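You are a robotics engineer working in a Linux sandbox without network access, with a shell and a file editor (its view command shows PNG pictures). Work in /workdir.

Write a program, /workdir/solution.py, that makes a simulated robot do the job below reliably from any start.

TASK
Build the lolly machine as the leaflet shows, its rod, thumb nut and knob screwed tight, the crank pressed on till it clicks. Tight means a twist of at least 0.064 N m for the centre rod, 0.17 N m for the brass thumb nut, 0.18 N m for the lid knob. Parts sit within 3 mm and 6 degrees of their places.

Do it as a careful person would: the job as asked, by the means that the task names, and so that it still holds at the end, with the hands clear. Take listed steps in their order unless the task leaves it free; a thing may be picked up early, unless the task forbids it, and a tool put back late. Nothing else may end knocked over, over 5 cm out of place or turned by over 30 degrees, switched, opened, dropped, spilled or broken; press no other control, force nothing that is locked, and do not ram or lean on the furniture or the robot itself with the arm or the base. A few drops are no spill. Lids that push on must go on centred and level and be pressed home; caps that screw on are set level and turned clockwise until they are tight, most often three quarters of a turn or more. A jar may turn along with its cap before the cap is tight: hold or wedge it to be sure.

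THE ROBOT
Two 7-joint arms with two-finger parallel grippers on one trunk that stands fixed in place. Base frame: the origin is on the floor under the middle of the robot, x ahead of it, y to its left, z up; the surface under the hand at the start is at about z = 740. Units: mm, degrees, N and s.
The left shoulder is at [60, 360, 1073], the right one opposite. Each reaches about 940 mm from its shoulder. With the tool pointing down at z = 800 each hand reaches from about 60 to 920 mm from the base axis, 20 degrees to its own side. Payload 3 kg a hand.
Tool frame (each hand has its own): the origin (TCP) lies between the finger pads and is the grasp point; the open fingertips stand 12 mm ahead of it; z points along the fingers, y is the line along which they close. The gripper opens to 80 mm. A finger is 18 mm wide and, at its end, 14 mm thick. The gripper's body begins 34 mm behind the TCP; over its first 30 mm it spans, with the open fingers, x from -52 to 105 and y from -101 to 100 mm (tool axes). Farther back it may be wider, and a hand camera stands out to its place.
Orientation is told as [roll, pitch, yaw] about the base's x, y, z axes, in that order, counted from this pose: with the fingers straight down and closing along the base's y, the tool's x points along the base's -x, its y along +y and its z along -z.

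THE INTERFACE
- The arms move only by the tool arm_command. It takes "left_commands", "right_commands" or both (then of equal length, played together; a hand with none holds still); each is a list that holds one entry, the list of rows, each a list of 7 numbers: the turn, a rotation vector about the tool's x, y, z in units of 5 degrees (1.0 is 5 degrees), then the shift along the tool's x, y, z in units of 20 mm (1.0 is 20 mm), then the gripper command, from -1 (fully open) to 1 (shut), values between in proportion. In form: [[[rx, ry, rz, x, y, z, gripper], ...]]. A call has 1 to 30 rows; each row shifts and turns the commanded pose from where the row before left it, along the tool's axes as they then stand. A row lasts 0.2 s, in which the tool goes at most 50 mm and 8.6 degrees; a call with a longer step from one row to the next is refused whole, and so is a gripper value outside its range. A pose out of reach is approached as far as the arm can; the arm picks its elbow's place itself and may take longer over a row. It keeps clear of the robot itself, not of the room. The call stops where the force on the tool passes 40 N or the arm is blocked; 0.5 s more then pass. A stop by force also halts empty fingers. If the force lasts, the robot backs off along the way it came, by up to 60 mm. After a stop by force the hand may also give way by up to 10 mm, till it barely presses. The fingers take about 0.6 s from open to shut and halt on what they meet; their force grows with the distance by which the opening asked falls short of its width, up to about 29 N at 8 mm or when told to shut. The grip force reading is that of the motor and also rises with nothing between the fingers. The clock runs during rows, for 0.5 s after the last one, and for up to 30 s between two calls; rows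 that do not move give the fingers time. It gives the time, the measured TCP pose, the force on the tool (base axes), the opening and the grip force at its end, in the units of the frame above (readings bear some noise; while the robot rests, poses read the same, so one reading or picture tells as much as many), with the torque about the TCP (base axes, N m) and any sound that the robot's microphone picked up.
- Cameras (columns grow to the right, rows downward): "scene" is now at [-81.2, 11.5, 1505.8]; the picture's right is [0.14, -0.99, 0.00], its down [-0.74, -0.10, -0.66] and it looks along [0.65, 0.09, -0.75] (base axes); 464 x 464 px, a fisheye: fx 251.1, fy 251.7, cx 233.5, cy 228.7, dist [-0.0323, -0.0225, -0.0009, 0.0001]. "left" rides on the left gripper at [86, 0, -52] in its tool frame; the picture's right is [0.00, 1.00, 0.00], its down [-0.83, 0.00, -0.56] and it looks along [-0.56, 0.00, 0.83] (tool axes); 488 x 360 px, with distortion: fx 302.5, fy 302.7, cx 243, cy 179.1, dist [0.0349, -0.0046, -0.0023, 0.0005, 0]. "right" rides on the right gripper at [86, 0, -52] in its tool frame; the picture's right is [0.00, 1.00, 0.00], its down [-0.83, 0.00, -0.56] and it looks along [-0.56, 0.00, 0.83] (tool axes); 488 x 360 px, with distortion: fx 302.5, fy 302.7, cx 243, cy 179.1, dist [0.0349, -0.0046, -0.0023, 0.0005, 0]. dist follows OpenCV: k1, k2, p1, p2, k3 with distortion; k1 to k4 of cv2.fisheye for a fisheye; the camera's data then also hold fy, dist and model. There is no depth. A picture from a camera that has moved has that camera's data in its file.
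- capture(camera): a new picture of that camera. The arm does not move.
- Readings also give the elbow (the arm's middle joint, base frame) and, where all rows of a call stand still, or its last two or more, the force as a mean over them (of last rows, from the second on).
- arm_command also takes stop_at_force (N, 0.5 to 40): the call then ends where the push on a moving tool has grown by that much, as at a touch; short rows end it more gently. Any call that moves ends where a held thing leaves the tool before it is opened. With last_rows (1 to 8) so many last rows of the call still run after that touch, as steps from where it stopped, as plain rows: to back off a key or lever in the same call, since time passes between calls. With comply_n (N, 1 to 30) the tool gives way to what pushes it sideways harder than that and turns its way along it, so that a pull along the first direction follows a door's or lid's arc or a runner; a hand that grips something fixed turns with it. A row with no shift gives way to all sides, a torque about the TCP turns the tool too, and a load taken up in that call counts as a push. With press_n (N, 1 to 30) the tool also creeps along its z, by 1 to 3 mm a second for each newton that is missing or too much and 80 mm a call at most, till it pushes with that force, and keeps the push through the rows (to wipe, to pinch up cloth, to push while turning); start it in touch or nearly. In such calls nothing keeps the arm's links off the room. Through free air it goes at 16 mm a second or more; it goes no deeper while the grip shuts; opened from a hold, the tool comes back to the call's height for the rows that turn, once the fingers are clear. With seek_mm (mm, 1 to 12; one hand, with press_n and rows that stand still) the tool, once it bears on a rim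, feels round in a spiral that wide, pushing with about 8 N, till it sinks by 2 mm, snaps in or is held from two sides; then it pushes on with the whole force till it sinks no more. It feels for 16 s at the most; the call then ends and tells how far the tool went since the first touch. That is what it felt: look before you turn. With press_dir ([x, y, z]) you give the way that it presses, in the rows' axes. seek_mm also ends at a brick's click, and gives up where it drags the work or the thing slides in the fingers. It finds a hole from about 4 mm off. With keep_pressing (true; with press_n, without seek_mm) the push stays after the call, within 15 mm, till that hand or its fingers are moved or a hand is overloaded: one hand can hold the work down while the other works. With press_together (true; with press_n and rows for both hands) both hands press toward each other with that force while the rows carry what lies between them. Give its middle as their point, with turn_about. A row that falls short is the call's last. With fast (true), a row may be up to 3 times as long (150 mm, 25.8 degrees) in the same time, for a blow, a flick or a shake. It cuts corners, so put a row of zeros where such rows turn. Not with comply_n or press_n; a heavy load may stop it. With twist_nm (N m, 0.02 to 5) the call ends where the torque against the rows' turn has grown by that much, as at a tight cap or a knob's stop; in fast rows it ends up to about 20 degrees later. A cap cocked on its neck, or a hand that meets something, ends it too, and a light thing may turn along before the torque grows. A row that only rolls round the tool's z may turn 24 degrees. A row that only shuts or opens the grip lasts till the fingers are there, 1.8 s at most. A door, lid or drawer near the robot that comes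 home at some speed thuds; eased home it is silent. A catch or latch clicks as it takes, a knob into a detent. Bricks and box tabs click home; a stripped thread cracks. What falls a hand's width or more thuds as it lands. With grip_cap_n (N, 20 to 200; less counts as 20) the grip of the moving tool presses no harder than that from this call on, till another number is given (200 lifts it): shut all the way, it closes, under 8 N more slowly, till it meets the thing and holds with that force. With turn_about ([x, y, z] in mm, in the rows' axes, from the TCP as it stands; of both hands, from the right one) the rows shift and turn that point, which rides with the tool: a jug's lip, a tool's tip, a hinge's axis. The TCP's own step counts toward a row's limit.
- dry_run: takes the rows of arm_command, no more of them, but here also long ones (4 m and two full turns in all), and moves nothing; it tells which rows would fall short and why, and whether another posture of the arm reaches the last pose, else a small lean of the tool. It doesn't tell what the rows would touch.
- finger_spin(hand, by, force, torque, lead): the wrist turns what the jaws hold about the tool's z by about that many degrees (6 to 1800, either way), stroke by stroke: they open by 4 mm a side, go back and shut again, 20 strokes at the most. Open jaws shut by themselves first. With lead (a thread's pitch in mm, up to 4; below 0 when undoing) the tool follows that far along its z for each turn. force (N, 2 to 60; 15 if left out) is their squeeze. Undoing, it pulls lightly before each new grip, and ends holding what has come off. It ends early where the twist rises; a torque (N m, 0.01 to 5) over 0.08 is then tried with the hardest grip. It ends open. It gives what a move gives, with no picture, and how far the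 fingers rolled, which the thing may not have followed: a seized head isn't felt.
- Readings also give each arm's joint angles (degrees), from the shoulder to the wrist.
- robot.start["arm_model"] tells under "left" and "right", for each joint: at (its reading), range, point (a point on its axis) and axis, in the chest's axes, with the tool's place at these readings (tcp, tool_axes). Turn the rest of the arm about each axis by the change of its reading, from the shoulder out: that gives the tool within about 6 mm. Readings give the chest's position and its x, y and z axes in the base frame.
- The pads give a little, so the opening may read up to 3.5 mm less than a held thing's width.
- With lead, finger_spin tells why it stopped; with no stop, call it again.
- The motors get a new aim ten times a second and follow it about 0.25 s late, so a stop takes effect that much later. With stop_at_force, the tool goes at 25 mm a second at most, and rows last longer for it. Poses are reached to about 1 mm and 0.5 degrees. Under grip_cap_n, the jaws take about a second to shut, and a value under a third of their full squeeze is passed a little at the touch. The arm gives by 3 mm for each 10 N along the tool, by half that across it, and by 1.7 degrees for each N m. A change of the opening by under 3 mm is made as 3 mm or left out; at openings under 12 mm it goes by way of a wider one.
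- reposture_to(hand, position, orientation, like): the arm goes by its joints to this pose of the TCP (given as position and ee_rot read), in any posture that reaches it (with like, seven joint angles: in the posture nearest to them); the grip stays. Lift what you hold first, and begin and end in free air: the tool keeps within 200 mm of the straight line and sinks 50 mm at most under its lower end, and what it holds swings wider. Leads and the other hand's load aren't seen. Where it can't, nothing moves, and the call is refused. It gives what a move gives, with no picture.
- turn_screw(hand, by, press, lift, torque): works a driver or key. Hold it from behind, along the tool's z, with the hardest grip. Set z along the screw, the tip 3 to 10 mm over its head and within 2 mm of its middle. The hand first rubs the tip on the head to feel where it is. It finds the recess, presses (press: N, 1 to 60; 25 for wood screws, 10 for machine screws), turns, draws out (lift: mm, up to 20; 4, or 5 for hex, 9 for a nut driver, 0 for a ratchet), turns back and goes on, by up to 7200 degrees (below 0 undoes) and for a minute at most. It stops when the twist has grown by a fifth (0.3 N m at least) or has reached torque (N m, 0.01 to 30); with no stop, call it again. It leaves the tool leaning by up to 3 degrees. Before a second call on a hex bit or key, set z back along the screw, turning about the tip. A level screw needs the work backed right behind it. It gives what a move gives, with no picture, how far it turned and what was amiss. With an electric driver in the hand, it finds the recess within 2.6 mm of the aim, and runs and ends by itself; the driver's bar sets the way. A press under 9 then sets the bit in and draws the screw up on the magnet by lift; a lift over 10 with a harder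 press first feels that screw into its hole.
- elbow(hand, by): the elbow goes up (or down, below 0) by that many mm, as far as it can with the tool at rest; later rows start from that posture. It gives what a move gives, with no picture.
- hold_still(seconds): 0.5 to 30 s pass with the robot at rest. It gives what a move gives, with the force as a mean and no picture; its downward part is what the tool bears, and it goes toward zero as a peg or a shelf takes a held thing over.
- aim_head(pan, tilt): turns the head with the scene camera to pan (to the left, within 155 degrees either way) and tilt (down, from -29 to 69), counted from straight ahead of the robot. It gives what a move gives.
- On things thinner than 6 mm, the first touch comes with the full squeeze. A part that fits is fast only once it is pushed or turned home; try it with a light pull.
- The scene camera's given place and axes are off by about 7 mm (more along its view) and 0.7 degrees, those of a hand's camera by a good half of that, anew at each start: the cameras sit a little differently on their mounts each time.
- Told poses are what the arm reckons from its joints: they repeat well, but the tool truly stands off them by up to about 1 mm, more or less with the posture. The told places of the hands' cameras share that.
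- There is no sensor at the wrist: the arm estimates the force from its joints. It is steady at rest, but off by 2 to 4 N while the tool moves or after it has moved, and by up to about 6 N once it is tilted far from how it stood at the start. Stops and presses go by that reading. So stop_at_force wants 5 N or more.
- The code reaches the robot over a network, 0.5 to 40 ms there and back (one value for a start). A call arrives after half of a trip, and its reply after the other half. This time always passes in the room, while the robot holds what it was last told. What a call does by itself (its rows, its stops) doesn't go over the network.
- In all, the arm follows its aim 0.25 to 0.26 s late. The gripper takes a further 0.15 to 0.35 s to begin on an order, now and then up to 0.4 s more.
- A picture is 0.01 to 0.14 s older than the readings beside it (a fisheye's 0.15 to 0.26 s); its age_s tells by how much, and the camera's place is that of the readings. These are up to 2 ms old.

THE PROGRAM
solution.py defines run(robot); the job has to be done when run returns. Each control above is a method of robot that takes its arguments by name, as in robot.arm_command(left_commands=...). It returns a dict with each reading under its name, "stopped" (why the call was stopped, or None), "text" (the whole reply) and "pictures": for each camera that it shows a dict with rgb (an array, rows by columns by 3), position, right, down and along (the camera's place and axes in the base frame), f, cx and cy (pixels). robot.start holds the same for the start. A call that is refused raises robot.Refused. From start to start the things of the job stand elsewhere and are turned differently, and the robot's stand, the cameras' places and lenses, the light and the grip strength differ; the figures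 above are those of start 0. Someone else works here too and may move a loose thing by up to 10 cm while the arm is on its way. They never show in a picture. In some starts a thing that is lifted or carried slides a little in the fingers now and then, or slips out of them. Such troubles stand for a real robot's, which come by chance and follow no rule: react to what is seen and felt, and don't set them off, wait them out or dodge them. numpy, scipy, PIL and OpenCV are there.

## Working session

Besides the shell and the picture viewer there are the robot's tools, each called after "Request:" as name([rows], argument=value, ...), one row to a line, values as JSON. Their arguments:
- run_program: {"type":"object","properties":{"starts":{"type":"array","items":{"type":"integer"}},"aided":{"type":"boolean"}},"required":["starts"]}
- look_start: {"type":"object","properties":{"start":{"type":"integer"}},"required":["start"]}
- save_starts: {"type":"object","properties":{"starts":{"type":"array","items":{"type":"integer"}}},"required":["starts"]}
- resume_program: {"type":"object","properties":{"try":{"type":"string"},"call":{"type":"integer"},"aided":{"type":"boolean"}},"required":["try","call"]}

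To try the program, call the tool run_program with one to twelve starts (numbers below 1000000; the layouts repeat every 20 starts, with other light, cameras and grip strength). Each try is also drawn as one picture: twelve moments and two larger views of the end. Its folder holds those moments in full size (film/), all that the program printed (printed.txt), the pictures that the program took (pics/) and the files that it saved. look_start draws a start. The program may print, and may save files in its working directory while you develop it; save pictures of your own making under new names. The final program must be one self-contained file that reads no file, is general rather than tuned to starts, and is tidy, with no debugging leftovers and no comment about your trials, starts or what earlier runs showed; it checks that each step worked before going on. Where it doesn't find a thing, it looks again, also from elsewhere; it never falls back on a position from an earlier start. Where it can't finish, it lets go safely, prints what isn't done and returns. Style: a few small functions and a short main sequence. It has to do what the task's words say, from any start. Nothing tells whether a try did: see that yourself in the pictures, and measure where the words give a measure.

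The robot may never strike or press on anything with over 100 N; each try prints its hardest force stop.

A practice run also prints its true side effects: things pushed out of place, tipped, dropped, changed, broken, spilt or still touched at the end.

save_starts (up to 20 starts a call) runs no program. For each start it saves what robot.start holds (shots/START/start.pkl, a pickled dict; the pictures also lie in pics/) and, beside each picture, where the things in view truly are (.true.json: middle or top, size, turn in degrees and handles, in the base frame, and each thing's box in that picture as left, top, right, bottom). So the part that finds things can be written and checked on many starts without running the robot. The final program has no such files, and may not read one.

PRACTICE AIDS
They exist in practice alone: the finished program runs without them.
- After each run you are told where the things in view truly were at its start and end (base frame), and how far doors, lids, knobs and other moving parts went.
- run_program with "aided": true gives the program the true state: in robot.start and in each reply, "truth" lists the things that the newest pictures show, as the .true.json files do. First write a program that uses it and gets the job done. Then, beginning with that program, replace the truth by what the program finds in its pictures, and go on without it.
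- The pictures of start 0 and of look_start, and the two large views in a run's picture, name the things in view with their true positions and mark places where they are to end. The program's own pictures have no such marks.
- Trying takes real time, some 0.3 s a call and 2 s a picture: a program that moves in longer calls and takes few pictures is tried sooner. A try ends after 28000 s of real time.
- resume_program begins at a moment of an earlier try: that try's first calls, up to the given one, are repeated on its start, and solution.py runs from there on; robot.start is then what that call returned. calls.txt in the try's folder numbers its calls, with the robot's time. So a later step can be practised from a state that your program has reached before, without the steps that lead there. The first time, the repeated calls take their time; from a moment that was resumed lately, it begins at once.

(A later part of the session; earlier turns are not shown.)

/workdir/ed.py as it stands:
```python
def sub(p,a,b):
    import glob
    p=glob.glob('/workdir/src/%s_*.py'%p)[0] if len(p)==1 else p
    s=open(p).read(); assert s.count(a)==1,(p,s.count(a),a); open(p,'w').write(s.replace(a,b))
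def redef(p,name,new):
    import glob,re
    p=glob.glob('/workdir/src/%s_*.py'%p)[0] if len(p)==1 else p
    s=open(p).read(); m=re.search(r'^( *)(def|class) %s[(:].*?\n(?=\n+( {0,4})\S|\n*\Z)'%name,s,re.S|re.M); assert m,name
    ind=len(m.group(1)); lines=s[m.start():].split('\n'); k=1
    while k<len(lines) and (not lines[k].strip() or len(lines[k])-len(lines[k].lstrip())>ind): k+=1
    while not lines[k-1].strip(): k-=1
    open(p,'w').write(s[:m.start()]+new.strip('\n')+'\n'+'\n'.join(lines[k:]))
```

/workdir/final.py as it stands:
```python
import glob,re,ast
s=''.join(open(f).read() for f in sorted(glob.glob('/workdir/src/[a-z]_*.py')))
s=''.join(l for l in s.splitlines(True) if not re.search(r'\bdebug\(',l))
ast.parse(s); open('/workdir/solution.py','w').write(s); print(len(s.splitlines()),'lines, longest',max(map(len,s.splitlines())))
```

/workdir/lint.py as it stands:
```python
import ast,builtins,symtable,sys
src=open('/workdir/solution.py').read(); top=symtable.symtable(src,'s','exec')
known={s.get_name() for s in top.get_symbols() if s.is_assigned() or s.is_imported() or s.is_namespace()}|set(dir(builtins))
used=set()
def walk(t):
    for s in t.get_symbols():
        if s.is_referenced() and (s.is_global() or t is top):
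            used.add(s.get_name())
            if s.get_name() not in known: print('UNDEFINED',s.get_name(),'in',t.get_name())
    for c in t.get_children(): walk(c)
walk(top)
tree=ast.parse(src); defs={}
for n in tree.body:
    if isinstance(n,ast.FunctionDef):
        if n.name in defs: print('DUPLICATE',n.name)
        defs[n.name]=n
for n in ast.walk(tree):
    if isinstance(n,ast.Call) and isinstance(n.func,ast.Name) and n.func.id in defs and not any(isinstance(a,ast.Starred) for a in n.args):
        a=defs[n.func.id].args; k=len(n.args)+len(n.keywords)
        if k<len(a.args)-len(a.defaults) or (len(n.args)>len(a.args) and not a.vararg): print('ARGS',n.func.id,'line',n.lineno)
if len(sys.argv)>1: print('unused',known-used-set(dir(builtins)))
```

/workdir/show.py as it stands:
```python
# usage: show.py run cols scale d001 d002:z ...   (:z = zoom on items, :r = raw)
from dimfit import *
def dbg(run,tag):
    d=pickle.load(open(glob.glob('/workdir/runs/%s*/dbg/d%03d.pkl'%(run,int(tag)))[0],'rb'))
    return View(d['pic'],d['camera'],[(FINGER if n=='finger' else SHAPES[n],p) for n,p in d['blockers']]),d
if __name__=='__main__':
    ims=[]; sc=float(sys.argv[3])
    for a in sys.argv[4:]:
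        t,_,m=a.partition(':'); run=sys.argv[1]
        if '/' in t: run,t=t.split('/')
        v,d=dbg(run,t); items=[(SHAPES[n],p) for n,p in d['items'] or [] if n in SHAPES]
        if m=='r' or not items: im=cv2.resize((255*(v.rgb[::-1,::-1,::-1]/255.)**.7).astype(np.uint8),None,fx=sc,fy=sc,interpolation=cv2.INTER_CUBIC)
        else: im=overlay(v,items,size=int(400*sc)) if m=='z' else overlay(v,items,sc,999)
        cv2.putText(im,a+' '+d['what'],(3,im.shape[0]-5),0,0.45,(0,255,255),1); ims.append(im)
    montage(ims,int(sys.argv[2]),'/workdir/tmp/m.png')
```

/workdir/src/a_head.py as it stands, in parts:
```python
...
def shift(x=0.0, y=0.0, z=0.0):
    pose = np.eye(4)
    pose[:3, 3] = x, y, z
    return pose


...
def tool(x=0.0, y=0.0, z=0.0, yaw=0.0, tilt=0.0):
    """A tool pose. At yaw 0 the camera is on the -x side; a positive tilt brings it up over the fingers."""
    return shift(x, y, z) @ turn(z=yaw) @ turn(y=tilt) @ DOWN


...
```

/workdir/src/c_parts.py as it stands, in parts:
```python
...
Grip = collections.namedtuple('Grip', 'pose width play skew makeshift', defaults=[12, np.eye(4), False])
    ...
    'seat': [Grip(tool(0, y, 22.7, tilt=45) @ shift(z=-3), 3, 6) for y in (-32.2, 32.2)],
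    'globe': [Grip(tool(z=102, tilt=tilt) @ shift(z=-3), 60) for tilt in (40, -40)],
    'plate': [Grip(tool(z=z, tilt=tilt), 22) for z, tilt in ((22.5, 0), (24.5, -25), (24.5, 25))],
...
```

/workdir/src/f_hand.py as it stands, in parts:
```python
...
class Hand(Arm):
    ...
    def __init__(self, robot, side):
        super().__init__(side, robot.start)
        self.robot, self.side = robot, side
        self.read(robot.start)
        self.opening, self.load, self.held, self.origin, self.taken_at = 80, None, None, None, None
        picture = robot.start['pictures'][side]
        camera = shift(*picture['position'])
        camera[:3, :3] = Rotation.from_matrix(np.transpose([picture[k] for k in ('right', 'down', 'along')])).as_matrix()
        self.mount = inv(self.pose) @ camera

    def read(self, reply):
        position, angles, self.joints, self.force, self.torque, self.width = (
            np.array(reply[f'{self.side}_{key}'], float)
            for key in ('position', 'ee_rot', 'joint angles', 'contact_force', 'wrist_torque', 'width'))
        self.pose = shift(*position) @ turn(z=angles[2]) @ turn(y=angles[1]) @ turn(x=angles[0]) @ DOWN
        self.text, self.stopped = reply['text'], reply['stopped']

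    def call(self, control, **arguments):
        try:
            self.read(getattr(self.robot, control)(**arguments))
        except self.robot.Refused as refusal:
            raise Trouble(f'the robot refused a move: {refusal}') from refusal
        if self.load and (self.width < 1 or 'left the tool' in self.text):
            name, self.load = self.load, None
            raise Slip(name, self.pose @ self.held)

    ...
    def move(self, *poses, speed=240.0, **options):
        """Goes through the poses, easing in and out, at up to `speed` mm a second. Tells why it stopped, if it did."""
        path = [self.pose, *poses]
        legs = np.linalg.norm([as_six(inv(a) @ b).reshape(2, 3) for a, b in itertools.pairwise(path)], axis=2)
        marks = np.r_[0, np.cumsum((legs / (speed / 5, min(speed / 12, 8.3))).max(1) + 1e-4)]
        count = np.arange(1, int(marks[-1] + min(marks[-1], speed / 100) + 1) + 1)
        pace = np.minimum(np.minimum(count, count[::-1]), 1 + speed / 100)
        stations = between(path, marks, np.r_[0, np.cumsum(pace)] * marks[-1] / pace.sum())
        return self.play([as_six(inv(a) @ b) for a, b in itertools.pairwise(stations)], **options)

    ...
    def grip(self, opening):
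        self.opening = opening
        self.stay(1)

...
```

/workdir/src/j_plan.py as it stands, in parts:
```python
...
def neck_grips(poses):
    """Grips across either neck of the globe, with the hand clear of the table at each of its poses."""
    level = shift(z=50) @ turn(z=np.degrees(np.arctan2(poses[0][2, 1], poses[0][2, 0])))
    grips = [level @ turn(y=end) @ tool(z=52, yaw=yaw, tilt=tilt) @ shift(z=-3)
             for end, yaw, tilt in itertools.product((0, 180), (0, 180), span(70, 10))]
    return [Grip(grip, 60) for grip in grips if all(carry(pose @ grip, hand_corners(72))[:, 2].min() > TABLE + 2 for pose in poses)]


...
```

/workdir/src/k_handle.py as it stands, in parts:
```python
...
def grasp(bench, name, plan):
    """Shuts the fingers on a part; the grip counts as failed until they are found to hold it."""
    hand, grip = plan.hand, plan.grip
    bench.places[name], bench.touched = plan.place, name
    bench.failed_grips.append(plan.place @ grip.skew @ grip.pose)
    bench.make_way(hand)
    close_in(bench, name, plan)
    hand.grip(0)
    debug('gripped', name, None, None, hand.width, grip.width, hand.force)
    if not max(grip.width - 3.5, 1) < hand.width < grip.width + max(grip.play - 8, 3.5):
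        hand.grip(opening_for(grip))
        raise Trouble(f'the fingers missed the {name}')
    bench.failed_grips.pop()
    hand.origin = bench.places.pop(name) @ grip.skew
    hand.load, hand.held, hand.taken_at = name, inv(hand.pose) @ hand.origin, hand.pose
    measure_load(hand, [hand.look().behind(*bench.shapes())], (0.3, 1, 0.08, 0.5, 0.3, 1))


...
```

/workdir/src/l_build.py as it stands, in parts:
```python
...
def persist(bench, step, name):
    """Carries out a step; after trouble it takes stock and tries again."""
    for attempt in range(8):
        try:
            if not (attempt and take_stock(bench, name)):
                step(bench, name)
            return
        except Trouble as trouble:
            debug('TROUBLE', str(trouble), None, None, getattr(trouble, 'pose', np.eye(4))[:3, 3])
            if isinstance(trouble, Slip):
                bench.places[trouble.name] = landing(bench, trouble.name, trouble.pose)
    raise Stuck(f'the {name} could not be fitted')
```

```bash
cd /workdir && grep -H "limit at" runs/0[45]*/log.txt | cut -c1-160; grep -h "gripped" runs/0[45]*/log.txt | awk '{d=$5-$6; if (d<-2.5||d>2.5) print $3, $5, $6}' | sort | uniq -c | sort -k2 | head -70
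```

```text
runs/042_start131/log.txt:[538 851s]    > arm_command stopped in row 7 (left hand): the force on the tool passed its limit at 40 N (the readings are from after 
runs/042_start131/log.txt:[538 851s] TROUBLE the left hand was held up: stopped in row 7 (left hand): the force on the tool passed its limit at 40 N (the readin
runs/042_start134/log.txt:[188 238s]    > arm_command stopped in row 5 (right hand): the force on the tool passed its limit at 40 N (the readings are from after
runs/042_start134/log.txt:[235 278s]    > arm_command stopped in row 4 (right hand): the force on the tool passed its limit at 40 N (the readings are from after
runs/046_start160/log.txt:[285 441s]    > arm_command stopped in row 5 (right hand): the force on the tool passed its limit at 48 N (the readings are from after
runs/046_start160/log.txt:[285 441s] TROUBLE the right hand was held up: stopped in row 5 (right hand): the force on the tool passed its limit at 48 N (the read
runs/047_start189/log.txt:[513 806s]    > arm_command stopped in row 1 (right hand): the force on the tool passed its limit at 76 N (the readings are from after
runs/053_start259/log.txt:[838 1254s]    > arm_command stopped in row 3 (right hand): the force on the tool passed its limit at 40 N (the readings are from afte
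runs/056_start290/log.txt:[346 466s]    > arm_command stopped in row 6 (left hand): the force on the tool passed its limit at 40 N (the readings are from after 
runs/056_start290/log.txt:[346 466s] TROUBLE the left hand was held up: stopped in row 6 (left hand): the force on the tool passed its limit at 40 N (the readin
runs/056_start290/log.txt:[349 472s]    > arm_command stopped in row 6 (left hand): the force on the tool passed its limit at 92 N (the readings are from after 
runs/056_start290/log.txt:[349 472s] TROUBLE the left hand was held up: stopped in row 6 (left hand): the force on the tool passed its limit at 92 N (the readin
runs/056_start290/log.txt:[352 477s]    > arm_command stopped in row 6 (left hand): the force on the tool passed its limit at 76 N (the readings are from after 
runs/056_start290/log.txt:[352 477s] TROUBLE the left hand was held up: stopped in row 6 (left hand): the force on the tool passed its limit at 76 N (the readin
runs/056_start290/log.txt:[355 483s]    > arm_command stopped in row 6 (left hand): the force on the tool passed its limit at 106 N (the readings are from after
runs/056_start290/log.txt:[355 483s] TROUBLE the left hand was held up: stopped in row 6 (left hand): the force on the tool passed its limit at 106 N (the readi
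runs/056_start290/log.txt:[358 489s]    > arm_command stopped in row 6 (left hand): the force on the tool passed its limit at 106 N (the readings are from after
runs/056_start290/log.txt:[358 489s] TROUBLE the left hand was held up: stopped in row 6 (left hand): the force on the tool passed its limit at 106 N (the readi
runs/056_start290/log.txt:[361 495s]    > arm_command stopped in row 6 (left hand): the force on the tool passed its limit at 42 N (the readings are from after 
runs/056_start290/log.txt:[361 495s] TROUBLE the left hand was held up: stopped in row 6 (left hand): the force on the tool passed its limit at 42 N (the readin
runs/056_start290/log.txt:[364 501s]    > arm_command stopped in row 6 (left hand): the force on the tool passed its limit at 95 N (the readings are from after 
runs/056_start290/log.txt:[364 501s] TROUBLE the left hand was held up: stopped in row 6 (left hand): the force on the tool passed its limit at 95 N (the readin
runs/057_start303/log.txt:[686 1051s]    > arm_command stopped in row 1 (right hand): the force on the tool passed its limit at 40 N (the readings are from afte
      1 gripped 19.3 22
      4 gripped 19.4 22
      1 gripped 44.5 27.8
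      1 gripped 44.6 27.8
      1 gripped 44.8 27.8
      1 gripped 50.0 46.0
      2 gripped 54.4 59.57
      1 gripped 54.4 59.58
      1 gripped 54.6 59.57
      1 gripped 54.8 59.57
      1 gripped 54.8 59.65
      1 gripped 55.9 50.0
      1 gripped 56.2 59.57
```

```bash
cd /workdir && python3 show.py 057_start303 2 1.6 121:r 121:z && grep -H -e "gripped [a-z]*  *\(19.[34]\|44.[568]\|54.6\|55.9\) " runs/0[45]*/log.txt | cut -c1-120
```

```text
runs/042_start129/log.txt:[653 940s] gripped plate  54.6 59.57 [ 0.9 -0.9 -0.2]
runs/046_start157/log.txt:[399 596s] gripped coin  44.8 46.0 [0.7 0.9 0.8]
runs/046_start163/log.txt:[221 368s] gripped chute  55.9 50.0 [-0.6  0.  -1. ]
runs/047_start191/log.txt:[136 198s] gripped chute  44.8 27.8 [ 0.6 -1.2  3. ]
runs/047_start194/log.txt:[688 1126s] gripped plate  19.4 22 [-0.2 -0.1  0. ]
runs/051_start211/log.txt:[133 195s] gripped chute  44.6 27.8 [ 0.5 -1.6 -1.9]
runs/052_start243/log.txt:[573 868s] gripped plate  19.4 22 [ 0.5 -1.2  0.7]
runs/052_start251/log.txt:[157 233s] gripped chute  44.5 27.8 [ 1.4 -1.  -2.7]
runs/054_start264/log.txt:[605 957s] gripped plate  19.4 22 [-0.6  0.6 -0.2]
runs/054_start267/log.txt:[614 937s] gripped plate  19.3 22 [-0.8  0.5  1.1]
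runs/056_start297/log.txt:[690 1122s] gripped plate  19.4 22 [-1.3 -2.5 -0.1]
```

View /workdir/tmp/m.png

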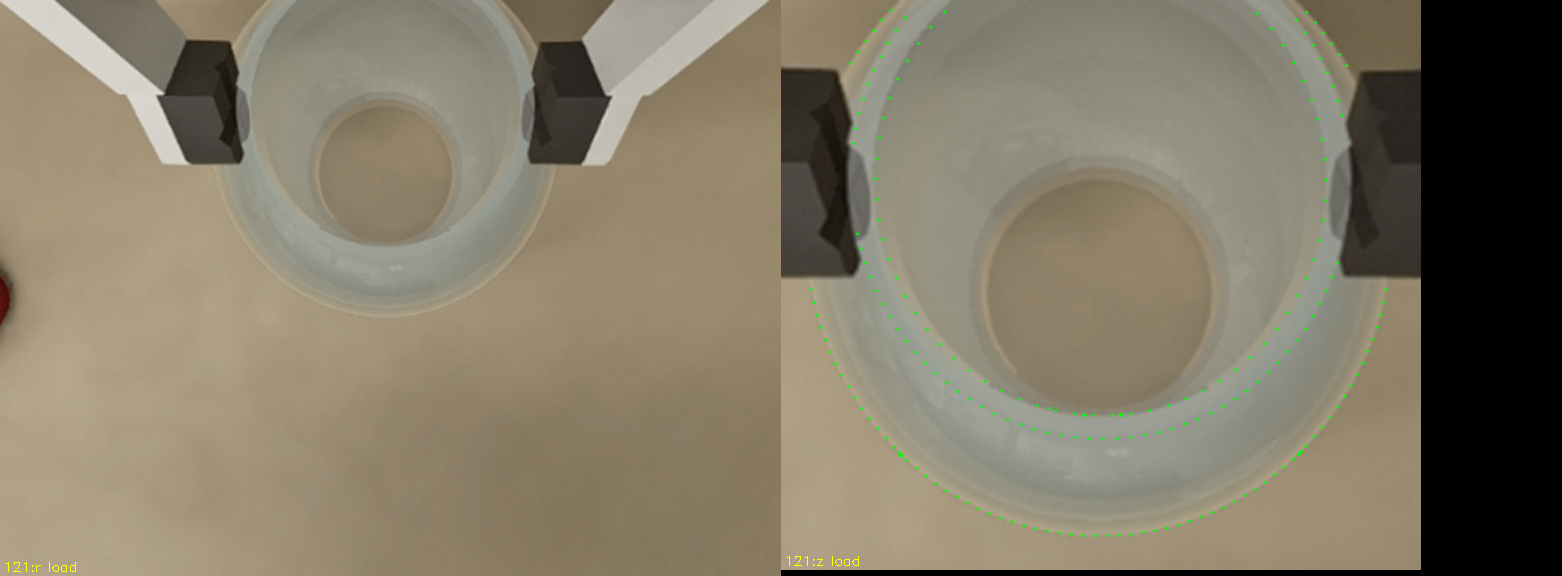

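```bash
cd /workdir && ./lr 057_start305 930 1030 200 60; grep -H "spun knob" runs/057*/log.txt | awk -F: '{print $1}' | uniq -c;  grep -H "spun nut" runs/057*/log.txt | awk -F: '{print $1}' | uniq -c; grep -H "spun rod" runs/057*/log.txt | awk -F: '{print $1}' | uniq -c
```

```text
[930 1514s] measure knob d149 [0.68 0.06 0.04 0.   0.   0.  ] 0.67 0.74
[935 1518s] INJECT knob 3.95 6.43
[940 1522s] gripped knob  26.9 28 [ 2.2  0.8 -0.2]
[942 1523s] load knob d150 [ 0.28  0.69  0.03  0.02 -0.06  0.03] 0.52 0.51 26.9 
[946 1532s] fed knob  [ 0.08  0.81 28.45] [ 1.1  1.6 -0.9] 0
[949 1534s] load knob d151 [-0.   -0.15 -3.02 -0.03 -0.06  0.  ] 0.56 0.69 26.9 
[958 1545s]    > arm_command stopped in row 17 (right hand): TOUCH
[958 1545s] fed knob  [0.15 0.47 5.43] [0.6 2.7 0.5] 0
[959 1596s]    > finger_spin fingers rolled: 720.0 | strokes: 5
[959 1596s] spun knob  [ -0.2    0.     3.63   0.89   0.18 -29.8 ] 59.4
[962 1637s]    > finger_spin fingers rolled: 358.0 | strokes: 4 | stopped: the twist at the wrist rose to the torque asked for
[962 1637s] spun knob  [ -0.1    0.     3.43   0.17  -0.23 -18.1 ] 48.7
[965 1646s]    > finger_spin fingers rolled: 45.0 | strokes: 1
[965 1646s] spun knob  [  0.    -0.3    3.53   0.26   0.21 -63.3 ] 92.2
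[968 1695s]    > finger_spin fingers rolled: 195.0 | strokes: 5 | stopped: the twist at the wrist rose to the torque asked for
[968 1695s] spun knob  [ 0.    0.    2.53 -0.29  0.44 66.3 ] -32.2
[971 1713s]    > finger_spin fingers rolled: 45.0 | strokes: 2
[971 1713s] spun knob  [-0.3  -0.2   2.53  0.04 -0.2  20.2 ] 12.0
[977 1733s]    > finger_spin fingers rolled: 40.0 | strokes: 2 | stopped: the twist at the wrist rose to the torque asked for
[977 1733s] spun knob  [  0.3   -0.2    1.83  -0.15   0.24 -24.4 ] 54.9
[981 1736s] TROUBLE the knob does not get tight  [0. 0. 0.]
[982 1736s] NOW knob [650.0, -27.0, 1023.0] -172.0 0 @ 982
[990 1747s] inspect knob d155 [ 0.34  0.6   0.02 -0.14  0.02 -0.  ] 0.79
[995 1754s] measure knob d156 [-0.28  0.06 -0.02  0.   -0.   -0.  ] 0.78 0.78
[999 1758s] measure knob d157 [ 0.64  0.1   0.03  0.   -0.   -0.  ] 0.68 0.75
[1005 1764s] gripped knob  26.9 28 [2.2 2.2 1.9]
[1007 1765s] load knob d158 [ 0.69  0.1   0.1  -0.01 -0.16  0.02] 0.51 0.61 26.9 
[1007 1765s] fed knob  [1.38 1.17 0.13] [1.8 2.3 1.8] 0
[1008 1815s]    > finger_spin fingers rolled: 272.0 | strokes: 6 | stopped: the twist at the wrist rose to the torque asked for
[1008 1815s] spun knob  [ -1.7    0.2   -0.27  -0.07  -0.09 107.5 ] -71.8
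[1013 1831s]    > finger_spin fingers rolled: 1.0 | strokes: 2 | stopped: the twist at the wrist rose to the torque asked for
[1013 1831s] spun knob  [ -1.9    0.1   -0.37   0.1   -0.23 101.5 ] -66.1
[1019 1838s] inspect knob d160 [-0.53  0.25 -0.01 -0.02 -0.11  0.  ] 0.76
[1019 1838s] TRUTH body [ -1.55 -26.97  58.  ] yaw -1.15 tilt 0 [  0. 117.] @ 1019
[1019 1838s] TRUTH knob [ -1.01  -0.1  283.  ] yaw -136.15 tilt 0 [272. 293.] @ 1019
[1022 1845s] DONE
      3 runs/057_start299/log.txt
      3 runs/057_start300/log.txt
      3 runs/057_start301/log.txt
      3 runs/057_start302/log.txt
      3 runs/057_start303/log.txt
      3 runs/057_start304/log.txt
      8 runs/057_start305/log.txt
      3 runs/057_start306/log.txt
      3 runs/057_start307/log.txt
      3 runs/057_start308/log.txt
      3 runs/057_start311/log.txt
      4 runs/057_start299/log.txt
      5 runs/057_start300/log.txt
      4 runs/057_start301/log.txt
      5 runs/057_start302/log.txt
      5 runs/057_start303/log.txt
      5 runs/057_start304/log.txt
      5 runs/057_start305/log.txt
      5 runs/057_start306/log.txt
      5 runs/057_start307/log.txt
      5 runs/057_start308/log.txt
      5 runs/057_start311/log.txt
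      4 runs/057_start290/log.txt
      4 runs/057_start299/log.txt
      4 runs/057_start300/log.txt
      4 runs/057_start301/log.txt
      5 runs/057_start302/log.txt
      4 runs/057_start303/log.txt
      4 runs/057_start304/log.txt
      4 runs/057_start305/log.txt
      4 runs/057_start306/log.txt
      4 runs/057_start307/log.txt
      4 runs/057_start308/log.txt
      4 runs/057_start311/log.txt
```

```bash
cd /workdir && grep -l "does not get tight" runs/*/log.txt; for p in nut knob rod; do grep -H "spun $p" runs/0[45]*/log.txt | awk -F: '{print $1}' | uniq -c | awk '{print $1}' | sort | uniq -c | tr '\n' ';'; echo; done; grep -h "rolled: 45" runs/0[45]*/log.txt | wc -l;  grep -H -A1 "rolled: 45" runs/0[45]*/log.txt | grep spun | cut -c1-70; grep -h "finger_spin" runs/0[45]*/log.txt | grep "rose" | awk '{print $7}' | awk '$1<46' | sort -n | uniq -c | tr '\n' ';'
```

```text
runs/034_start106/log.txt
runs/047_start194/log.txt
runs/056_start288/log.txt
runs/056_start294/log.txt
runs/056_start297/log.txt
runs/056_start298/log.txt
runs/057_start305/log.txt
     21 4;     85 5;      1 6;      1 8;
    102 3;      1 5;      2 8;
      4 11;     93 4;     17 5;
21
runs/047_start194/log.txt-[919 1691s] spun knob  [ -0.2   -0.5    4.46
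runs/047_start194/log.txt-[937 1852s] spun knob  [  -0.2    -0.7     4
runs/050_start216/log.txt-[700 1175s] spun nut  [-0.1   0.1   0.42  0.
runs/051_start238/log.txt-[744 1270s] spun nut  [   0.6     0.2     0.
runs/052_start248/log.txt-[680 1135s] spun nut  [   0.2     0.2     0.
runs/052_start249/log.txt-[707 1185s] spun nut  [   0.1     0.4     1.
runs/053_start259/log.txt-[1126 1909s] spun knob  [  1.5   -0.2   -0.1
runs/054_start264/log.txt-[676 1207s] spun nut  [  0.2   -0.5    1.39 
runs/054_start264/log.txt-[684 1241s] spun nut  [ -0.5    0.     1.19 
runs/056_start288/log.txt-[491 1009s] spun rod  [ 1.6  -0.3   2.25  0.
runs/056_start288/log.txt-[918 1750s] spun nut  [  -0.1     0.      1.
runs/056_start294/log.txt-[463 813s] spun rod  [-0.3  0.4  1.1  0.   0
runs/056_start294/log.txt-[471 891s] spun rod  [  0.4   -0.4    1.1   
runs/056_start294/log.txt-[477 972s] spun rod  [ 0.    0.1   1.3   0.3
runs/056_start297/log.txt-[378 611s] spun rod  [-0.3   0.    1.59  0. 
runs/056_start297/log.txt-[390 706s] spun rod  [ -0.5    0.6    2.59  
runs/056_start297/log.txt-[402 744s] spun rod  [ 1.5  -1.4   3.89 -0.1
runs/056_start298/log.txt-[449 764s] spun rod  [ 0.4   0.3   3.56  0.0
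runs/057_start305/log.txt-[965 1646s] spun knob  [  0.    -0.3    3.53
runs/057_start305/log.txt-[971 1713s] spun knob  [-0.3  -0.2   2.53  0
runs/057_start308/log.txt-[1260 2276s] spun nut  [  -0.6    -0.1     4
      2 0.0;    170 1.0;    227 2.0;      1 8.0;      2 11.0;      2 12.0;      1 15.0;      1 16.0;     10 17.0;      5 18.0;      1 20.0;      1 21.0;      4 22.0;      2 24.0;      2 30.0;      1 34.0;      1 40.0;      1 44.0;      5 45.0;
```

```bash
cd /workdir && cat > tmp/e1.py <<'EOF'
exec(open('ed.py').read())
sub('k', "if not max(grip.width - 3.5, 1) < hand.width", "if not max(0.94 * grip.width - 3, 1) < hand.width")
sub('c', "Grip(tool(z=102, tilt=tilt) @ shift(z=-3), 60)", "Grip(tool(z=103, tilt=tilt) @ shift(z=-3), 60)")
sub('j', "tool(z=52, yaw=yaw, tilt=tilt)", "tool(z=53, yaw=yaw, tilt=tilt)")
sub('f', """        self.robot, self.side = robot, side
""", """        self.robot, self.side, self.jolted = robot, side, False
""")
sub('f', """from refusal
""", """from refusal
        self.jolted |= 'passed its limit' in self.text
""")
sub('f', """        path = [self.pose, *poses]
""", """        path, speed = [self.pose, *poses], min(speed, 40) if self.jolted else speed
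""")
sub('l', '''    """Carries out a step; after trouble it takes stock and tries again."""
''', '''    """Carries out a step; after trouble it takes stock and tries again, slowly with a hand that has knocked against something."""
    for hand in bench.hands:
        hand.jolted = False
''')
EOF
python3 - < tmp/e1.py; cat src/d_view.py src/e_arm.py src/h_locate.py
```

```text
# ---------------------------------------------------------------- pictures and edge fitting

class View:
    """A hand-camera picture with the camera's pose and the triangles that may hide things in it."""

    def __init__(self, picture, camera, blockers=()):
        self.rgb = picture['rgb']
        self.image = cv2.GaussianBlur(self.rgb.astype(np.float32), (0, 0), 0.6)
        self.focal = np.array([picture['f'], picture['fy']])
        self.centre = np.array([picture['cx'], picture['cy']])
        self.dist = np.array(picture['dist'], float)
        self.camera, self.blockers = camera, list(blockers)
        self.size = np.array(self.rgb.shape[1::-1])

    def seen_from(self, camera):
        """The same picture in another frame, with nothing in the way."""
        twin = copy.copy(self)
        twin.camera, twin.blockers = camera, []
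        return twin

    def behind(self, *blockers):
        """The same picture with more (shape, pose) things in the way."""
        twin = copy.copy(self)
        twin.blockers = [*self.blockers, *blockers]
        return twin

    def lens(self, local):
        """Pixels of points that are given in the camera's frame."""
        x, y = np.moveaxis(np.clip(local[..., :2] / np.maximum(local[..., 2:], 1e-3), -1.5, 1.5), -1, 0)
        k1, k2, p1, p2, k3 = self.dist
        rr = x * x + y * y
        scale = 1 + rr * (k1 + rr * (k2 + rr * k3))
        return np.stack([x * scale + 2 * p1 * x * y + p2 * (rr + 2 * x * x),
                         y * scale + p1 * (rr + 2 * y * y) + 2 * p2 * x * y], -1) * self.focal + self.centre

    def project(self, points):
        return self.lens(carry(inv(self.camera), points))

    def inside(self, pixels, margin=3):
        return ((pixels > margin) & (pixels < self.size - 1 - margin)).all(-1)

    def sample(self, image, pixels):
        return cv2.remap(image, pixels.astype(np.float32), None, cv2.INTER_LINEAR, borderMode=cv2.BORDER_REPLICATE)

    def colours(self):
        """Each pixel's colour class, judged against the table's own colour."""
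        red, green, blue = np.moveaxis(np.log(cv2.GaussianBlur(self.image, (0, 0), 1.0) + 8), -1, 0)
        tones = np.stack([red - green, blue - green, (red + green + blue) / 3])
        tan = (abs(tones[0] - 0.14) < 0.17) & (abs(tones[1] + 0.22) < 0.1)
        red, blue, light = tones - np.median(tones[:, tan | ~tan.any()], 1)[:, None, None]
        return np.select([red > 0.5, blue > 0.45, blue < -0.4, light < -0.75, red - blue > 0.22, blue - red > 0.13],
                         [RED, BLUE, YELLOW, BLACK, WOOD, GREY]).astype(np.uint8)

    def colours_without(self, things):
        """The colour classes on the table top, with the blockers and the given (shape, pose) things blanked out."""
        top = cv2.morphologyEx((self.colours == BARE).astype(np.uint8), cv2.MORPH_OPEN, np.ones((25, 25)))
        if top.any():
            cv2.fillConvexPoly(top, cv2.convexHull(cv2.findNonZero(top)), 1)
        colours = np.pad(np.where(top, self.colours, UNSEEN)[1:-1, 1:-1], 1, constant_values=UNSEEN)
        for shape, pose in [*self.blockers, *things]:
            local = carry(inv(self.camera) @ pose, np.r_[shape.hull, shape.points])
            if (local[:, 2] > 20).any():
                hull = cv2.convexHull(self.lens(local[local[:, 2] > 20]).astype(np.int32))
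                cv2.fillConvexPoly(colours, hull, UNSEEN)
                cv2.polylines(colours, [hull], True, UNSEEN, 12 if shape is FINGER else 5)
        return colours

    def edge_points(self, shape, pose, blockers=(), most=1000):
        """The visible edge points of a shape, with their pixels and normals; all poses are in the camera's frame."""
        points, tangents, lifted = shape.outline(pose)
        pixels = self.lens(carry(pose, points))
        seen = np.flatnonzero(self.inside(pixels))
        seen = seen[~hidden(carry(pose, lifted[seen]), [*blockers, (shape, pose)])]
        if shape.dark:  # its edges show only against something else
            seen = seen[~hidden(3 * carry(pose, lifted[seen]), [(shape, pose)])]
        seen = seen[::len(seen) // most + 1]
        run = self.lens(carry(pose, points[seen] + 0.1 * tangents[seen])) - pixels[seen]
        return points[seen], pixels[seen], unit(run[:, ::-1] * (1, -1))

    def edge_match(self, shape, pose, trials, blur=2.0):
        """How well the edges match at each trial pose, of many that look much like `pose`; all in the base frame."""
        to_camera = inv(self.camera)
        points, _, normals = self.edge_points(shape, to_camera @ pose, [(s, to_camera @ p) for s, p in self.blockers], 200)
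        if not len(points):
            return np.zeros((len(trials), 0))
        local = to_camera @ trials
        pixels = self.lens((points @ local[:, :3, :3].transpose(0, 2, 1) + local[:, None, :3, 3]).astype(np.float32))
        step = np.linalg.norm(self.sample(self.image, pixels + blur * normals)
                              - self.sample(self.image, pixels - blur * normals), axis=2)
        return step / (step + 30) * self.inside(pixels, 0)

    def count(self, shape, pose):
        """How many of a shape's edge points are in sight."""
        return self.edge_match(shape, pose, pose[None]).size

    def contrast(self, pixels, normals, reach):
        """The strength of the picture's edges at half-pixel steps along each normal."""
        steps = np.arange(-2 * reach - 2, 2 * reach + 3) / 2
        line = pixels[:, None] + steps[:, None] * normals[:, None]
        aside = (normals[:, ::-1] * (1, -1))[:, None]
        profile = sum(self.sample(self.image, line + k * aside) for k in (-1.2, 0, 1.2)) / 3
        return np.linalg.norm(profile[:, 2:] - profile[:, :-2], axis=2), steps[1:-1]

    def nearest_edges(self, pixels, normals, reach):
        """For each point the offset along its normal to the likeliest edge, and a weight from 0 to 1."""
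        if not len(pixels):
            return np.zeros(0), np.zeros(0)
        strength, steps = self.contrast(pixels, normals, reach)
        before, here, after = strength[:, :-2], strength[:, 1:-1], strength[:, 2:]
        weight = np.where((here >= before) & (here > after), here ** 2 / (here ** 2 + 7.0 ** 2), 0)
        best = (weight * here ** 0.3 * np.exp(-(steps[1:-1] / reach) ** 2)).argmax(1)
        before, here, after, weight = (v[np.arange(len(best)), best] for v in (before, here, after, weight))
        fraction = np.clip((before - after) / np.minimum(2 * (before - 2 * here + after), -1e-6), -0.5, 0.5)
        return steps[1:-1][best] + fraction / 2, weight


def adjust(scene, spread, reaches=(5, 3, 2, 2)):
    """Least-squares fit of model edges to pictures.

    scene(parameters) lists (view, shape, pose in the camera's frame); spread is each parameter's prior spread
    about 0. Returns the parameters and, for each entry, how well each of its edge points lies on an edge.
    """
    spread = np.asarray(spread, float)
    values = np.zeros(len(spread))
    for reach in reaches:
        entries = scene(values)
        poses = np.array([[pose for _, _, pose in scene(values + 0.01 * e)] for e in np.eye(len(values))])
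        parts = []
        for k, (view, shape, pose) in enumerate(entries):
            blockers = [(s, inv(view.camera) @ p) for s, p in view.blockers]
            blockers += [(s, p) for v, s, p in entries if v is view and p is not pose]
            points, pixels, normals = view.edge_points(shape, pose, blockers)
            local = carry(pose, points)
            gain = np.stack([((view.lens(local + 0.01 * e) - pixels) * normals).sum(1) for e in np.eye(3)], 1)
            lever = gain[:, :, None] * np.c_[points, np.ones(len(points))][:, None]
            slopes = lever.reshape(-1, 12) @ (poses[:, k] - pose)[:, :3].reshape(-1, 12).T * 1e4
            parts.append((*view.nearest_edges(pixels, normals, reach), slopes))
        offset, weight, slopes = map(np.concatenate, zip(*parts))
        step = np.zeros(len(values))
        for width in np.geomspace(reach / 2, reach / 4, 6):
            weighted = slopes.T * weight / (1 + ((slopes @ step - offset) / width) ** 2) ** 2
            step = np.linalg.solve(weighted @ slopes + np.diag(spread ** -2), weighted @ offset - values / spread ** 2)
        values = values + step
    return values, [w * (abs(s @ step - o) < 0.8) for o, w, s in parts]


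def share(hits):
    """The share of edge points that lie on edges, over several pictures."""
    hits = np.concatenate(hits, -1)
    return hits.sum(-1) / (hits.shape[-1] + 10)


def fit(views, shape, pose, spread, reaches=(5, 3, 2, 2), about=None):
    """Refines a shape's pose; spread holds the freedom of three shifts and three turns in the frame `about`."""
    about = pose if about is None else about
    free = np.flatnonzero(spread)

    def moved(values):
        six = np.zeros(6)
        six[free] = values
        return about @ nudge(six) @ inv(about) @ pose

    values, hits = adjust(lambda v: [(view, shape, inv(view.camera) @ moved(v)) for view in views],
                          np.asarray(spread)[free], reaches)
    return moved(values), share(hits)


def refit(views, shape, pose, spread, about, nudges, doubt=0.08):
    """Fits a shape where it should be; and, in case that it has moved, farther afield and after the likeliest nudge."""
    trials = about @ nudges @ inv(about) @ pose
    rough = trials[share([view.edge_match(shape, pose, trials) for view in views]).argmax()]
    fits = [fit(views, shape, start, spread, reaches, about)
            for start, reaches in ((pose, (3, 2, 2)), (pose, (8, 5, 3, 2, 2)), (rough, (5, 3, 2, 2)))]
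    return fits[np.argmax(np.array([edges for _, edges in fits]) - (0, 0.02, doubt))]


# ---------------------------------------------------------------- arm geometry

def hand_spheres(opening):
    """The gripper's bulk as (x, y, z, radius) in the tool frame."""
    y = opening / 2
    half = [(0, y + 7, 3, 10), (0, y + 15, -12, 11), (0, y + 19, -28, 12), (0, 16, -58, 23), (0, 48, -58, 23),
            (0, 80, -58, 23), (0, 25, -85, 32), (0, 72, -82, 31), (0, 50, -135, 36), (0, 84, -138, 33)]
    middle = [(-36, 0, -66, 25), (95, 0, -68, 21), (62, 0, -84, 18), (0, 0, -140, 50), (0, 0, -195, 55), (0, 0, -255, 55)]
    return np.array(half + [(a, -b, c, r) for a, b, c, r in half] + middle, float)


def hand_corners(opening):
    """The points of the gripper and wrist that would meet the table first, in the tool frame."""
    quarter = np.array([(9, opening / 2 + 12, 12), (20, 104, -35), (32, 104, -100), (70, 90, -205)])
    return np.array([(-54, y, -47) for y in (-20, 20)] + [(98, y, -50) for y in (-16, 16)]
                    + [corner * (x, y, 1) for corner in quarter for x in (-1, 1) for y in (-1, 1)])


def over_table(pose, opening):
    """A tool pose, raised if need be so that the hand is clear of the table."""
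    return shift(z=max(TABLE + 1.2 - carry(pose, hand_corners(opening))[:, 2].min(), 0)) @ pose


class Arm:
    """The kinematics of one arm; its methods take many postures or poses at once."""

    def __init__(self, side, start):
        model, chest = start['arm_model'][side], np.array(start['chest position'])
        self.at, self.range = np.array(model['at']), np.array(model['range'])
        self.pivots, self.axes = np.array(model['point']) + chest, unit(np.array(model['axis']))
        self.tool = shift(*(model['tcp'] + chest))
        self.tool[:3, :3] = np.transpose(model['tool_axes'])
        self.outward = np.sign(self.pivots[0, 1])
        self.rest = tool(330, 600 * self.outward, TABLE + 300, 20 * self.outward)
        self.rest_joints = self.postures([self.rest])[0][0]
        self.rest_bulk = self.spheres(self.rest_joints[None], 80)[0]

    def links(self, joints):
        """How each link has moved from the model's posture."""
        steps = np.tile(np.eye(4), (len(joints), 7, 1, 1))
        turns = ((joints - self.at)[..., None] * self.axes).reshape(-1, 3)
        steps[..., :3, :3] = Rotation.from_rotvec(turns, degrees=True).as_matrix().reshape(-1, 7, 3, 3)
        steps[..., :3, 3] = self.pivots - np.einsum('nkij,kj->nki', steps[..., :3, :3], self.pivots)
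        return np.stack(list(itertools.accumulate(np.moveaxis(steps, 1, 0), np.matmul)), 1)

    def postures(self, poses, near=None):
        """Joint angles for tool poses, elbow up or near a posture, and the degrees left to the joints' limits."""
        poses = np.array(poses)
        joints = np.zeros((len(poses), 7)) + ([0, 20, 0, 115, 0, 45, 0] if near is None else near)
        if near is None:
            wrist = poses[:, :3, 3] - 205 * poses[:, :3, 2] - self.pivots[0]
            bearing = np.degrees(np.arctan2(wrist[:, 1], wrist[:, 0]))
            yaw = np.degrees(np.arctan2(-poses[:, 0, 1], poses[:, 1, 1]))
            joints[:, 0], joints[:, 6] = -self.outward * bearing, self.outward * (yaw - bearing)
        for _ in range(14):
            links = self.links(joints)
            tool = links[:, -1] @ self.tool
            miss = np.c_[(poses - tool)[:, :3, 3] / 300,
                         Rotation.from_matrix(poses[:, :3, :3] @ tool[:, :3, :3].transpose(0, 2, 1)).as_rotvec()]
            axes = np.einsum('nkij,kj->nki', links[..., :3, :3], self.axes)
            pivots = np.einsum('nkij,kj->nki', links[..., :3, :3], self.pivots) + links[..., :3, 3]
            slopes = np.concatenate([np.cross(axes, tool[:, None, :3, 3] - pivots) / 300, axes], -1)
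            eased = slopes * np.array([1, 1, 0.15, 1, 1, 1, 1])[:, None]
            step = eased @ np.linalg.solve(slopes.transpose(0, 2, 1) @ eased + 0.002 * np.eye(6), miss[..., None])
            joints += np.degrees(step[..., 0]) / np.maximum(2 * abs(step).max(1), 1)
        if near is None:
            joints = self.range.mean(1) + wrap(joints - self.range.mean(1))
        slack = np.minimum(joints - self.range[:, 0], self.range[:, 1] - joints).min(1)
        return joints, np.where(abs(miss).max(1) < 0.005, np.minimum(slack, joints[:, 3] - 35), -99)

    def spheres(self, joints, opening, load=()):
        """The bulk of forearm, hand and load as (x, y, z, radius) in the base frame."""
        elbow, wrist, inward = self.pivots[3], self.pivots[5], -self.outward * self.axes[5]
        forearm = np.array([(*(wrist + along * (elbow - wrist) + aside * inward), radius) for along, aside, radius in
                            [(0, 0, 62), (0, 70, 58), (0.3, 55, 62), (0.6, 0, 100), (1, 0, 120)]])
        knuckle = np.array([(*(wrist + carry(self.tool, (0, 0, -205))) / 2, 60)])
        links = self.links(joints)
        groups = [(links[:, -1] @ self.tool, np.array([*hand_spheres(opening), *load])),
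                  (links[:, 5], knuckle), (links[:, 4], forearm)]
        return np.concatenate([moved_spheres(poses, local) for poses, local in groups], 1)


def moved_spheres(poses, spheres):
    centres = np.einsum('nij,kj->nki', poses[:, :3, :3], spheres[:, :3]) + poses[:, None, :3, 3]
    return np.concatenate([centres, np.broadcast_to(spheres[:, 3:], (*centres.shape[:2], 1))], -1)


def resting(name, lean):
    """The pose of a thing that lies on the floor of its frame, turned by `lean`, with its middle over the origin."""
    shape = SHAPES[name]
    return shift(*-carry(lean, shape.middle)[:2], -carry(lean, shape.hull)[:, 2].min()) @ lean


def upright(name):
    return resting(name, turn(x={'chute': 16, 'crank': 14, 'coin': 49}.get(name, 0)))


def alike(pose, other, degrees=12):
    """Whether two poses have the same side up."""
    return pose[2, :3] @ other[2, :3] > np.cos(np.radians(degrees))


def comes_to_rest(name, up):
    """The side of a part that ends up on top when it is let go with the given side up."""
    around = SHAPES[name].hull - SHAPES[name].scatter(3000).mean(0)
    for steps in np.random.default_rng(0).normal(0, 0.015, (100, 80, 3)):
        ups = np.r_[[up], unit(up + steps)]
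        up = ups[(ups @ around.T).min(1).argmax()]
    return up


@functools.cache
def leans_of(name):
    """The ways in which a part can come to rest, upright first and then the likeliest."""
    leans = []
    for up in unit(np.random.default_rng(0).normal(size=(60, 3))):
        x, y, z = comes_to_rest(name, up)
        z = abs(z) if name in REVERSIBLE else z
        roll, pitch = np.degrees((np.arcsin(x), np.arctan2(y, z)) if name in KEYED else (0, np.arccos(z)))
        leans.append(resting(name, turn(y=-roll) @ turn(x=pitch)))
    leans = sorted(leans, key=lambda lean: -sum(alike(lean, other) for other in leans))
    leans = [upright(name), *leans, *[resting(name, turn(x=90))] * (name not in KEYED)]
    return [lean for k, lean in enumerate(leans) if not any(alike(lean, other) for other in leans[:k])]


def has_heading(name, pose):
    return name in KEYED or abs(pose[2, 2]) < 0.99


def centre(name, pose):
    return carry(pose, SHAPES[name].middle)


@functools.cache
def colour_probes(name, up):
    """Points on the top of a thing that lies with the given side up, and as many just around it."""
    shape, up = SHAPES[name], unit(np.array(up))
    count, margin = int(30 + shape.radius / 2), min(0.3 * shape.radius, 40)
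    top = shape.scatter(8 * count, up)
    around = top + margin * unit(np.cross(np.random.default_rng(1).normal(size=top.shape), up))
    outward = ((around - top) * (top - shape.middle)).sum(1) > 0
    apart = np.linalg.norm(np.cross(around[:, None] - top, up), axis=2).min(1) * outward
    return np.r_[top[:count], around[np.argsort(-apart)[:count]]]


def others_than(bench, name):
    return bench.shapes([name, *{'holder': SLOTS, 'body': bench.built}.get(name, ())])


def colour_maps(bench, views, name):
    return [(view, view.colours_without(others_than(bench, name))) for view in views]


def colour_counts(maps, name, poses):
    """For poses with the same side up: how many probes show the thing's colour and how many don't, on it and around it."""
    probes = colour_probes(name, tuple(poses[0, 2, :3].round(1)))
    points = probes @ poses[:, :3, :3].transpose(0, 2, 1) + poses[:, None, :3, 3]
    own, other = np.zeros((2, len(poses), 2))
    for view, colours in maps:
        column, row = np.moveaxis(np.clip(view.project(points) + 0.5, 0, view.size - 1).astype(int), -1, 0)
        seen = colours[row, column].reshape(len(poses), 2, -1)
        own += (seen == COLOURS[name]).sum(2)
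        other += 0.7 * (seen == BARE).sum(2) + 0.3 * ((seen != UNSEEN) & (seen != COLOURS[name])).sum(2)
    return own, other


def colour_match(maps, name, poses):
    own, other = colour_counts(maps, name, poses)
    return own[:, 0] / (own + other + 5)[:, 0] - (own[:, 1] + 3) / (own + other + 3)[:, 1]


def likely_poses(maps, name, leans):
    """Rough poses on the table, all unlike each other, where a thing's colour and size fit best."""
    shape, kernel = SHAPES[name], np.ones((7, 7))
    step = min(shape.radius / 4, 20)
    cells = np.stack(np.meshgrid(np.arange(150, 1100, step), span(700, step), TABLE + centre(name, leans[0])[2]), -1)[:, :, 0]
    votes = np.zeros(cells.shape[:2])
    for view, colours in maps:
        seen = cv2.remap(colours, view.project(cells).astype(np.float32), None, cv2.INTER_NEAREST, borderValue=UNSEEN)
        votes += cv2.dilate(1.0 * (seen == COLOURS[name]), kernel) - cv2.erode(1.0 * (seen == BARE), kernel)
    cells = cells[votes > (-1 if name == 'leaflet' else 0)]
    if not len(cells):
        return []
    spots = np.tile(shift(z=TABLE), (len(cells), 1, 1))
    spots[:, :2, 3] = cells[:, :2]
    yaws = span(40, 20) - 90 if name == 'leaflet' else range(0, 360, 20)
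    groups = [spots @ turn(z=yaw) @ lean for lean in leans for yaw in (yaws if has_heading(name, lean) else [0])]
    match, found = np.concatenate([colour_match(maps, name, group) for group in groups]), []
    poses = np.concatenate(groups)[np.argsort(-match)[:(match > max(0.1, match.max() - 0.25)).sum()]]
    probes = np.c_[shape.middle + shape.radius * np.eye(3), np.ones(3)].T
    while len(poses) and len(found) < 4 * len(groups) ** 0.5:
        found.append(poses[0])
        poses = poses[np.linalg.norm((poses - poses[0]) @ probes, axis=1).max(1) > 0.3 * shape.radius]
    return found


def snap_to_edges(views, name, pose, scale):
    """The best (match, pose) among poses on the table around a rough one."""
    about, reach = shift(*centre(name, pose)), scale * min(SHAPES[name].radius / 4, 20)
    yaws = scale * span(10, 5) if has_heading(name, pose) else [0]
    trials = about @ grid(*[span(reach, reach / 3)] * 2, [0], [0], [0], yaws) @ inv(about) @ pose
    blurs = [max(1.5, reach / 4 * view.focal[0] / np.linalg.norm((view.camera - about)[:3, 3])) for view in views]
    match = share([view.edge_match(SHAPES[name], pose, trials, blur) for view, blur in zip(views, blurs)])
    return match.max(), trials[match.argmax()]


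def locate(bench, views, name, leans):
    """The best (score, pose) of a thing on the table; a score over 1 leaves no doubt that it is there."""
    maps = colour_maps(bench, views, name)
    rough = [snap_to_edges(views, name, pose, 1) for pose in likely_poses(maps, name, leans)]
    rough.sort(key=lambda entry: -entry[0] - colour_match(maps, name, entry[1][None])[0])
    found = [(0, None)]
    for _, pose in rough[:4 + len(leans)]:
        for scale in 1, 1 / 3:
            pose = snap_to_edges(views, name, pose, scale)[1]
        spread = (3, 3, 0.1, 0, 0, 4 * has_heading(name, pose))
        pose, edges = fit(views, SHAPES[name], pose, spread, (4, 3, 2, 2), shift(*centre(name, pose)))
        found.append((edges + colour_match(maps, name, pose[None])[0], pose))
    return max(found, key=lambda entry: entry[0])


def rough_poses(views, name, point, leans, scale):
    """A thing near a point with each of the leans and at all headings, the best match first."""
    rough = [snap_to_edges(views, name, on_table(*point[:2], yaw) @ lean, scale)
             for lean in leans for yaw in (range(0, 360, 18) if has_heading(name, lean) else [0])]
    return [pose for _, pose in sorted(rough, key=lambda entry: -entry[0])]


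def fit_resting(views, name, point, leans):
    """Fits (pose, share of edges) of a thing that rests on the table near a point."""
    for lean in leans:
        for pose in rough_poses(views, name, point, [lean], 1)[:3]:
            for scale in 1 / 2, 1 / 6:
                pose = snap_to_edges(views, name, pose, scale)[1]
            spread = (3, 3, 0.1, 0, 0, 4 * has_heading(name, lean))
            yield fit(views, SHAPES[name], pose, spread, (7, 5, 3, 2, 2), shift(*centre(name, pose)))


def fit_propped(views, name, point):
    """Fits (pose, share of edges) of a part that may lean on something; with so much freedom they count for less."""
    shape = SHAPES[name]
    leans = [shift(z=lift) @ resting(name, turn(y=roll) @ turn(x=pitch)) for lift in (2, 13)
             for roll in span(80 * (name in KEYED), 20)
             for pitch in np.arange(-180 * (name in KEYED), 181, 20 / np.cos(np.radians(roll)))]
    for pose in rough_poses(views, name, point, leans, 1.5)[:20]:
        for scale in 1, 1 / 2, 1 / 2, 1 / 4:
            about, step = shift(*centre(name, pose)), scale * shape.radius / 16
            for nudges in grid(*[span(2 * step, step)] * 3), grid([0], [0], [0], *[scale * span(12, 6)] * 3):
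                trials = about @ nudges @ inv(about) @ pose
                pose = trials[share([view.edge_match(shape, pose, trials, max(1.5, 2 * step)) for view in views]).argmax()]
        pose, edges = fit(views, shape, pose, (3, 3, 3, 4, 4, 4), (7, 5, 3, 2, 2), shift(*centre(name, pose)))
        if carry(pose, shape.hull)[:, 2].min() > TABLE - 2:
            yield pose, edges - 0.06
```

```bash
cd /workdir && python3 final.py && python3 lint.py x; wc solution.py; grep -n -e debug -e "open(" -e import solution.py; awk 'length>140' solution.py | wc -l; cp solution.py old/solution_058.py; rm -rf old/src_058; cp -r src old/src_058
```

```text
1927 lines, longest 136
unused {'run'}
 1927 12481 99015 solution.py
7:import collections
8:import contextlib
9:import copy
10:import functools
11:import itertools
13:import cv2
14:import numpy as np
15:from scipy.spatial import ConvexHull
16:from scipy.spatial.transform import Rotation, Slerp
0
```

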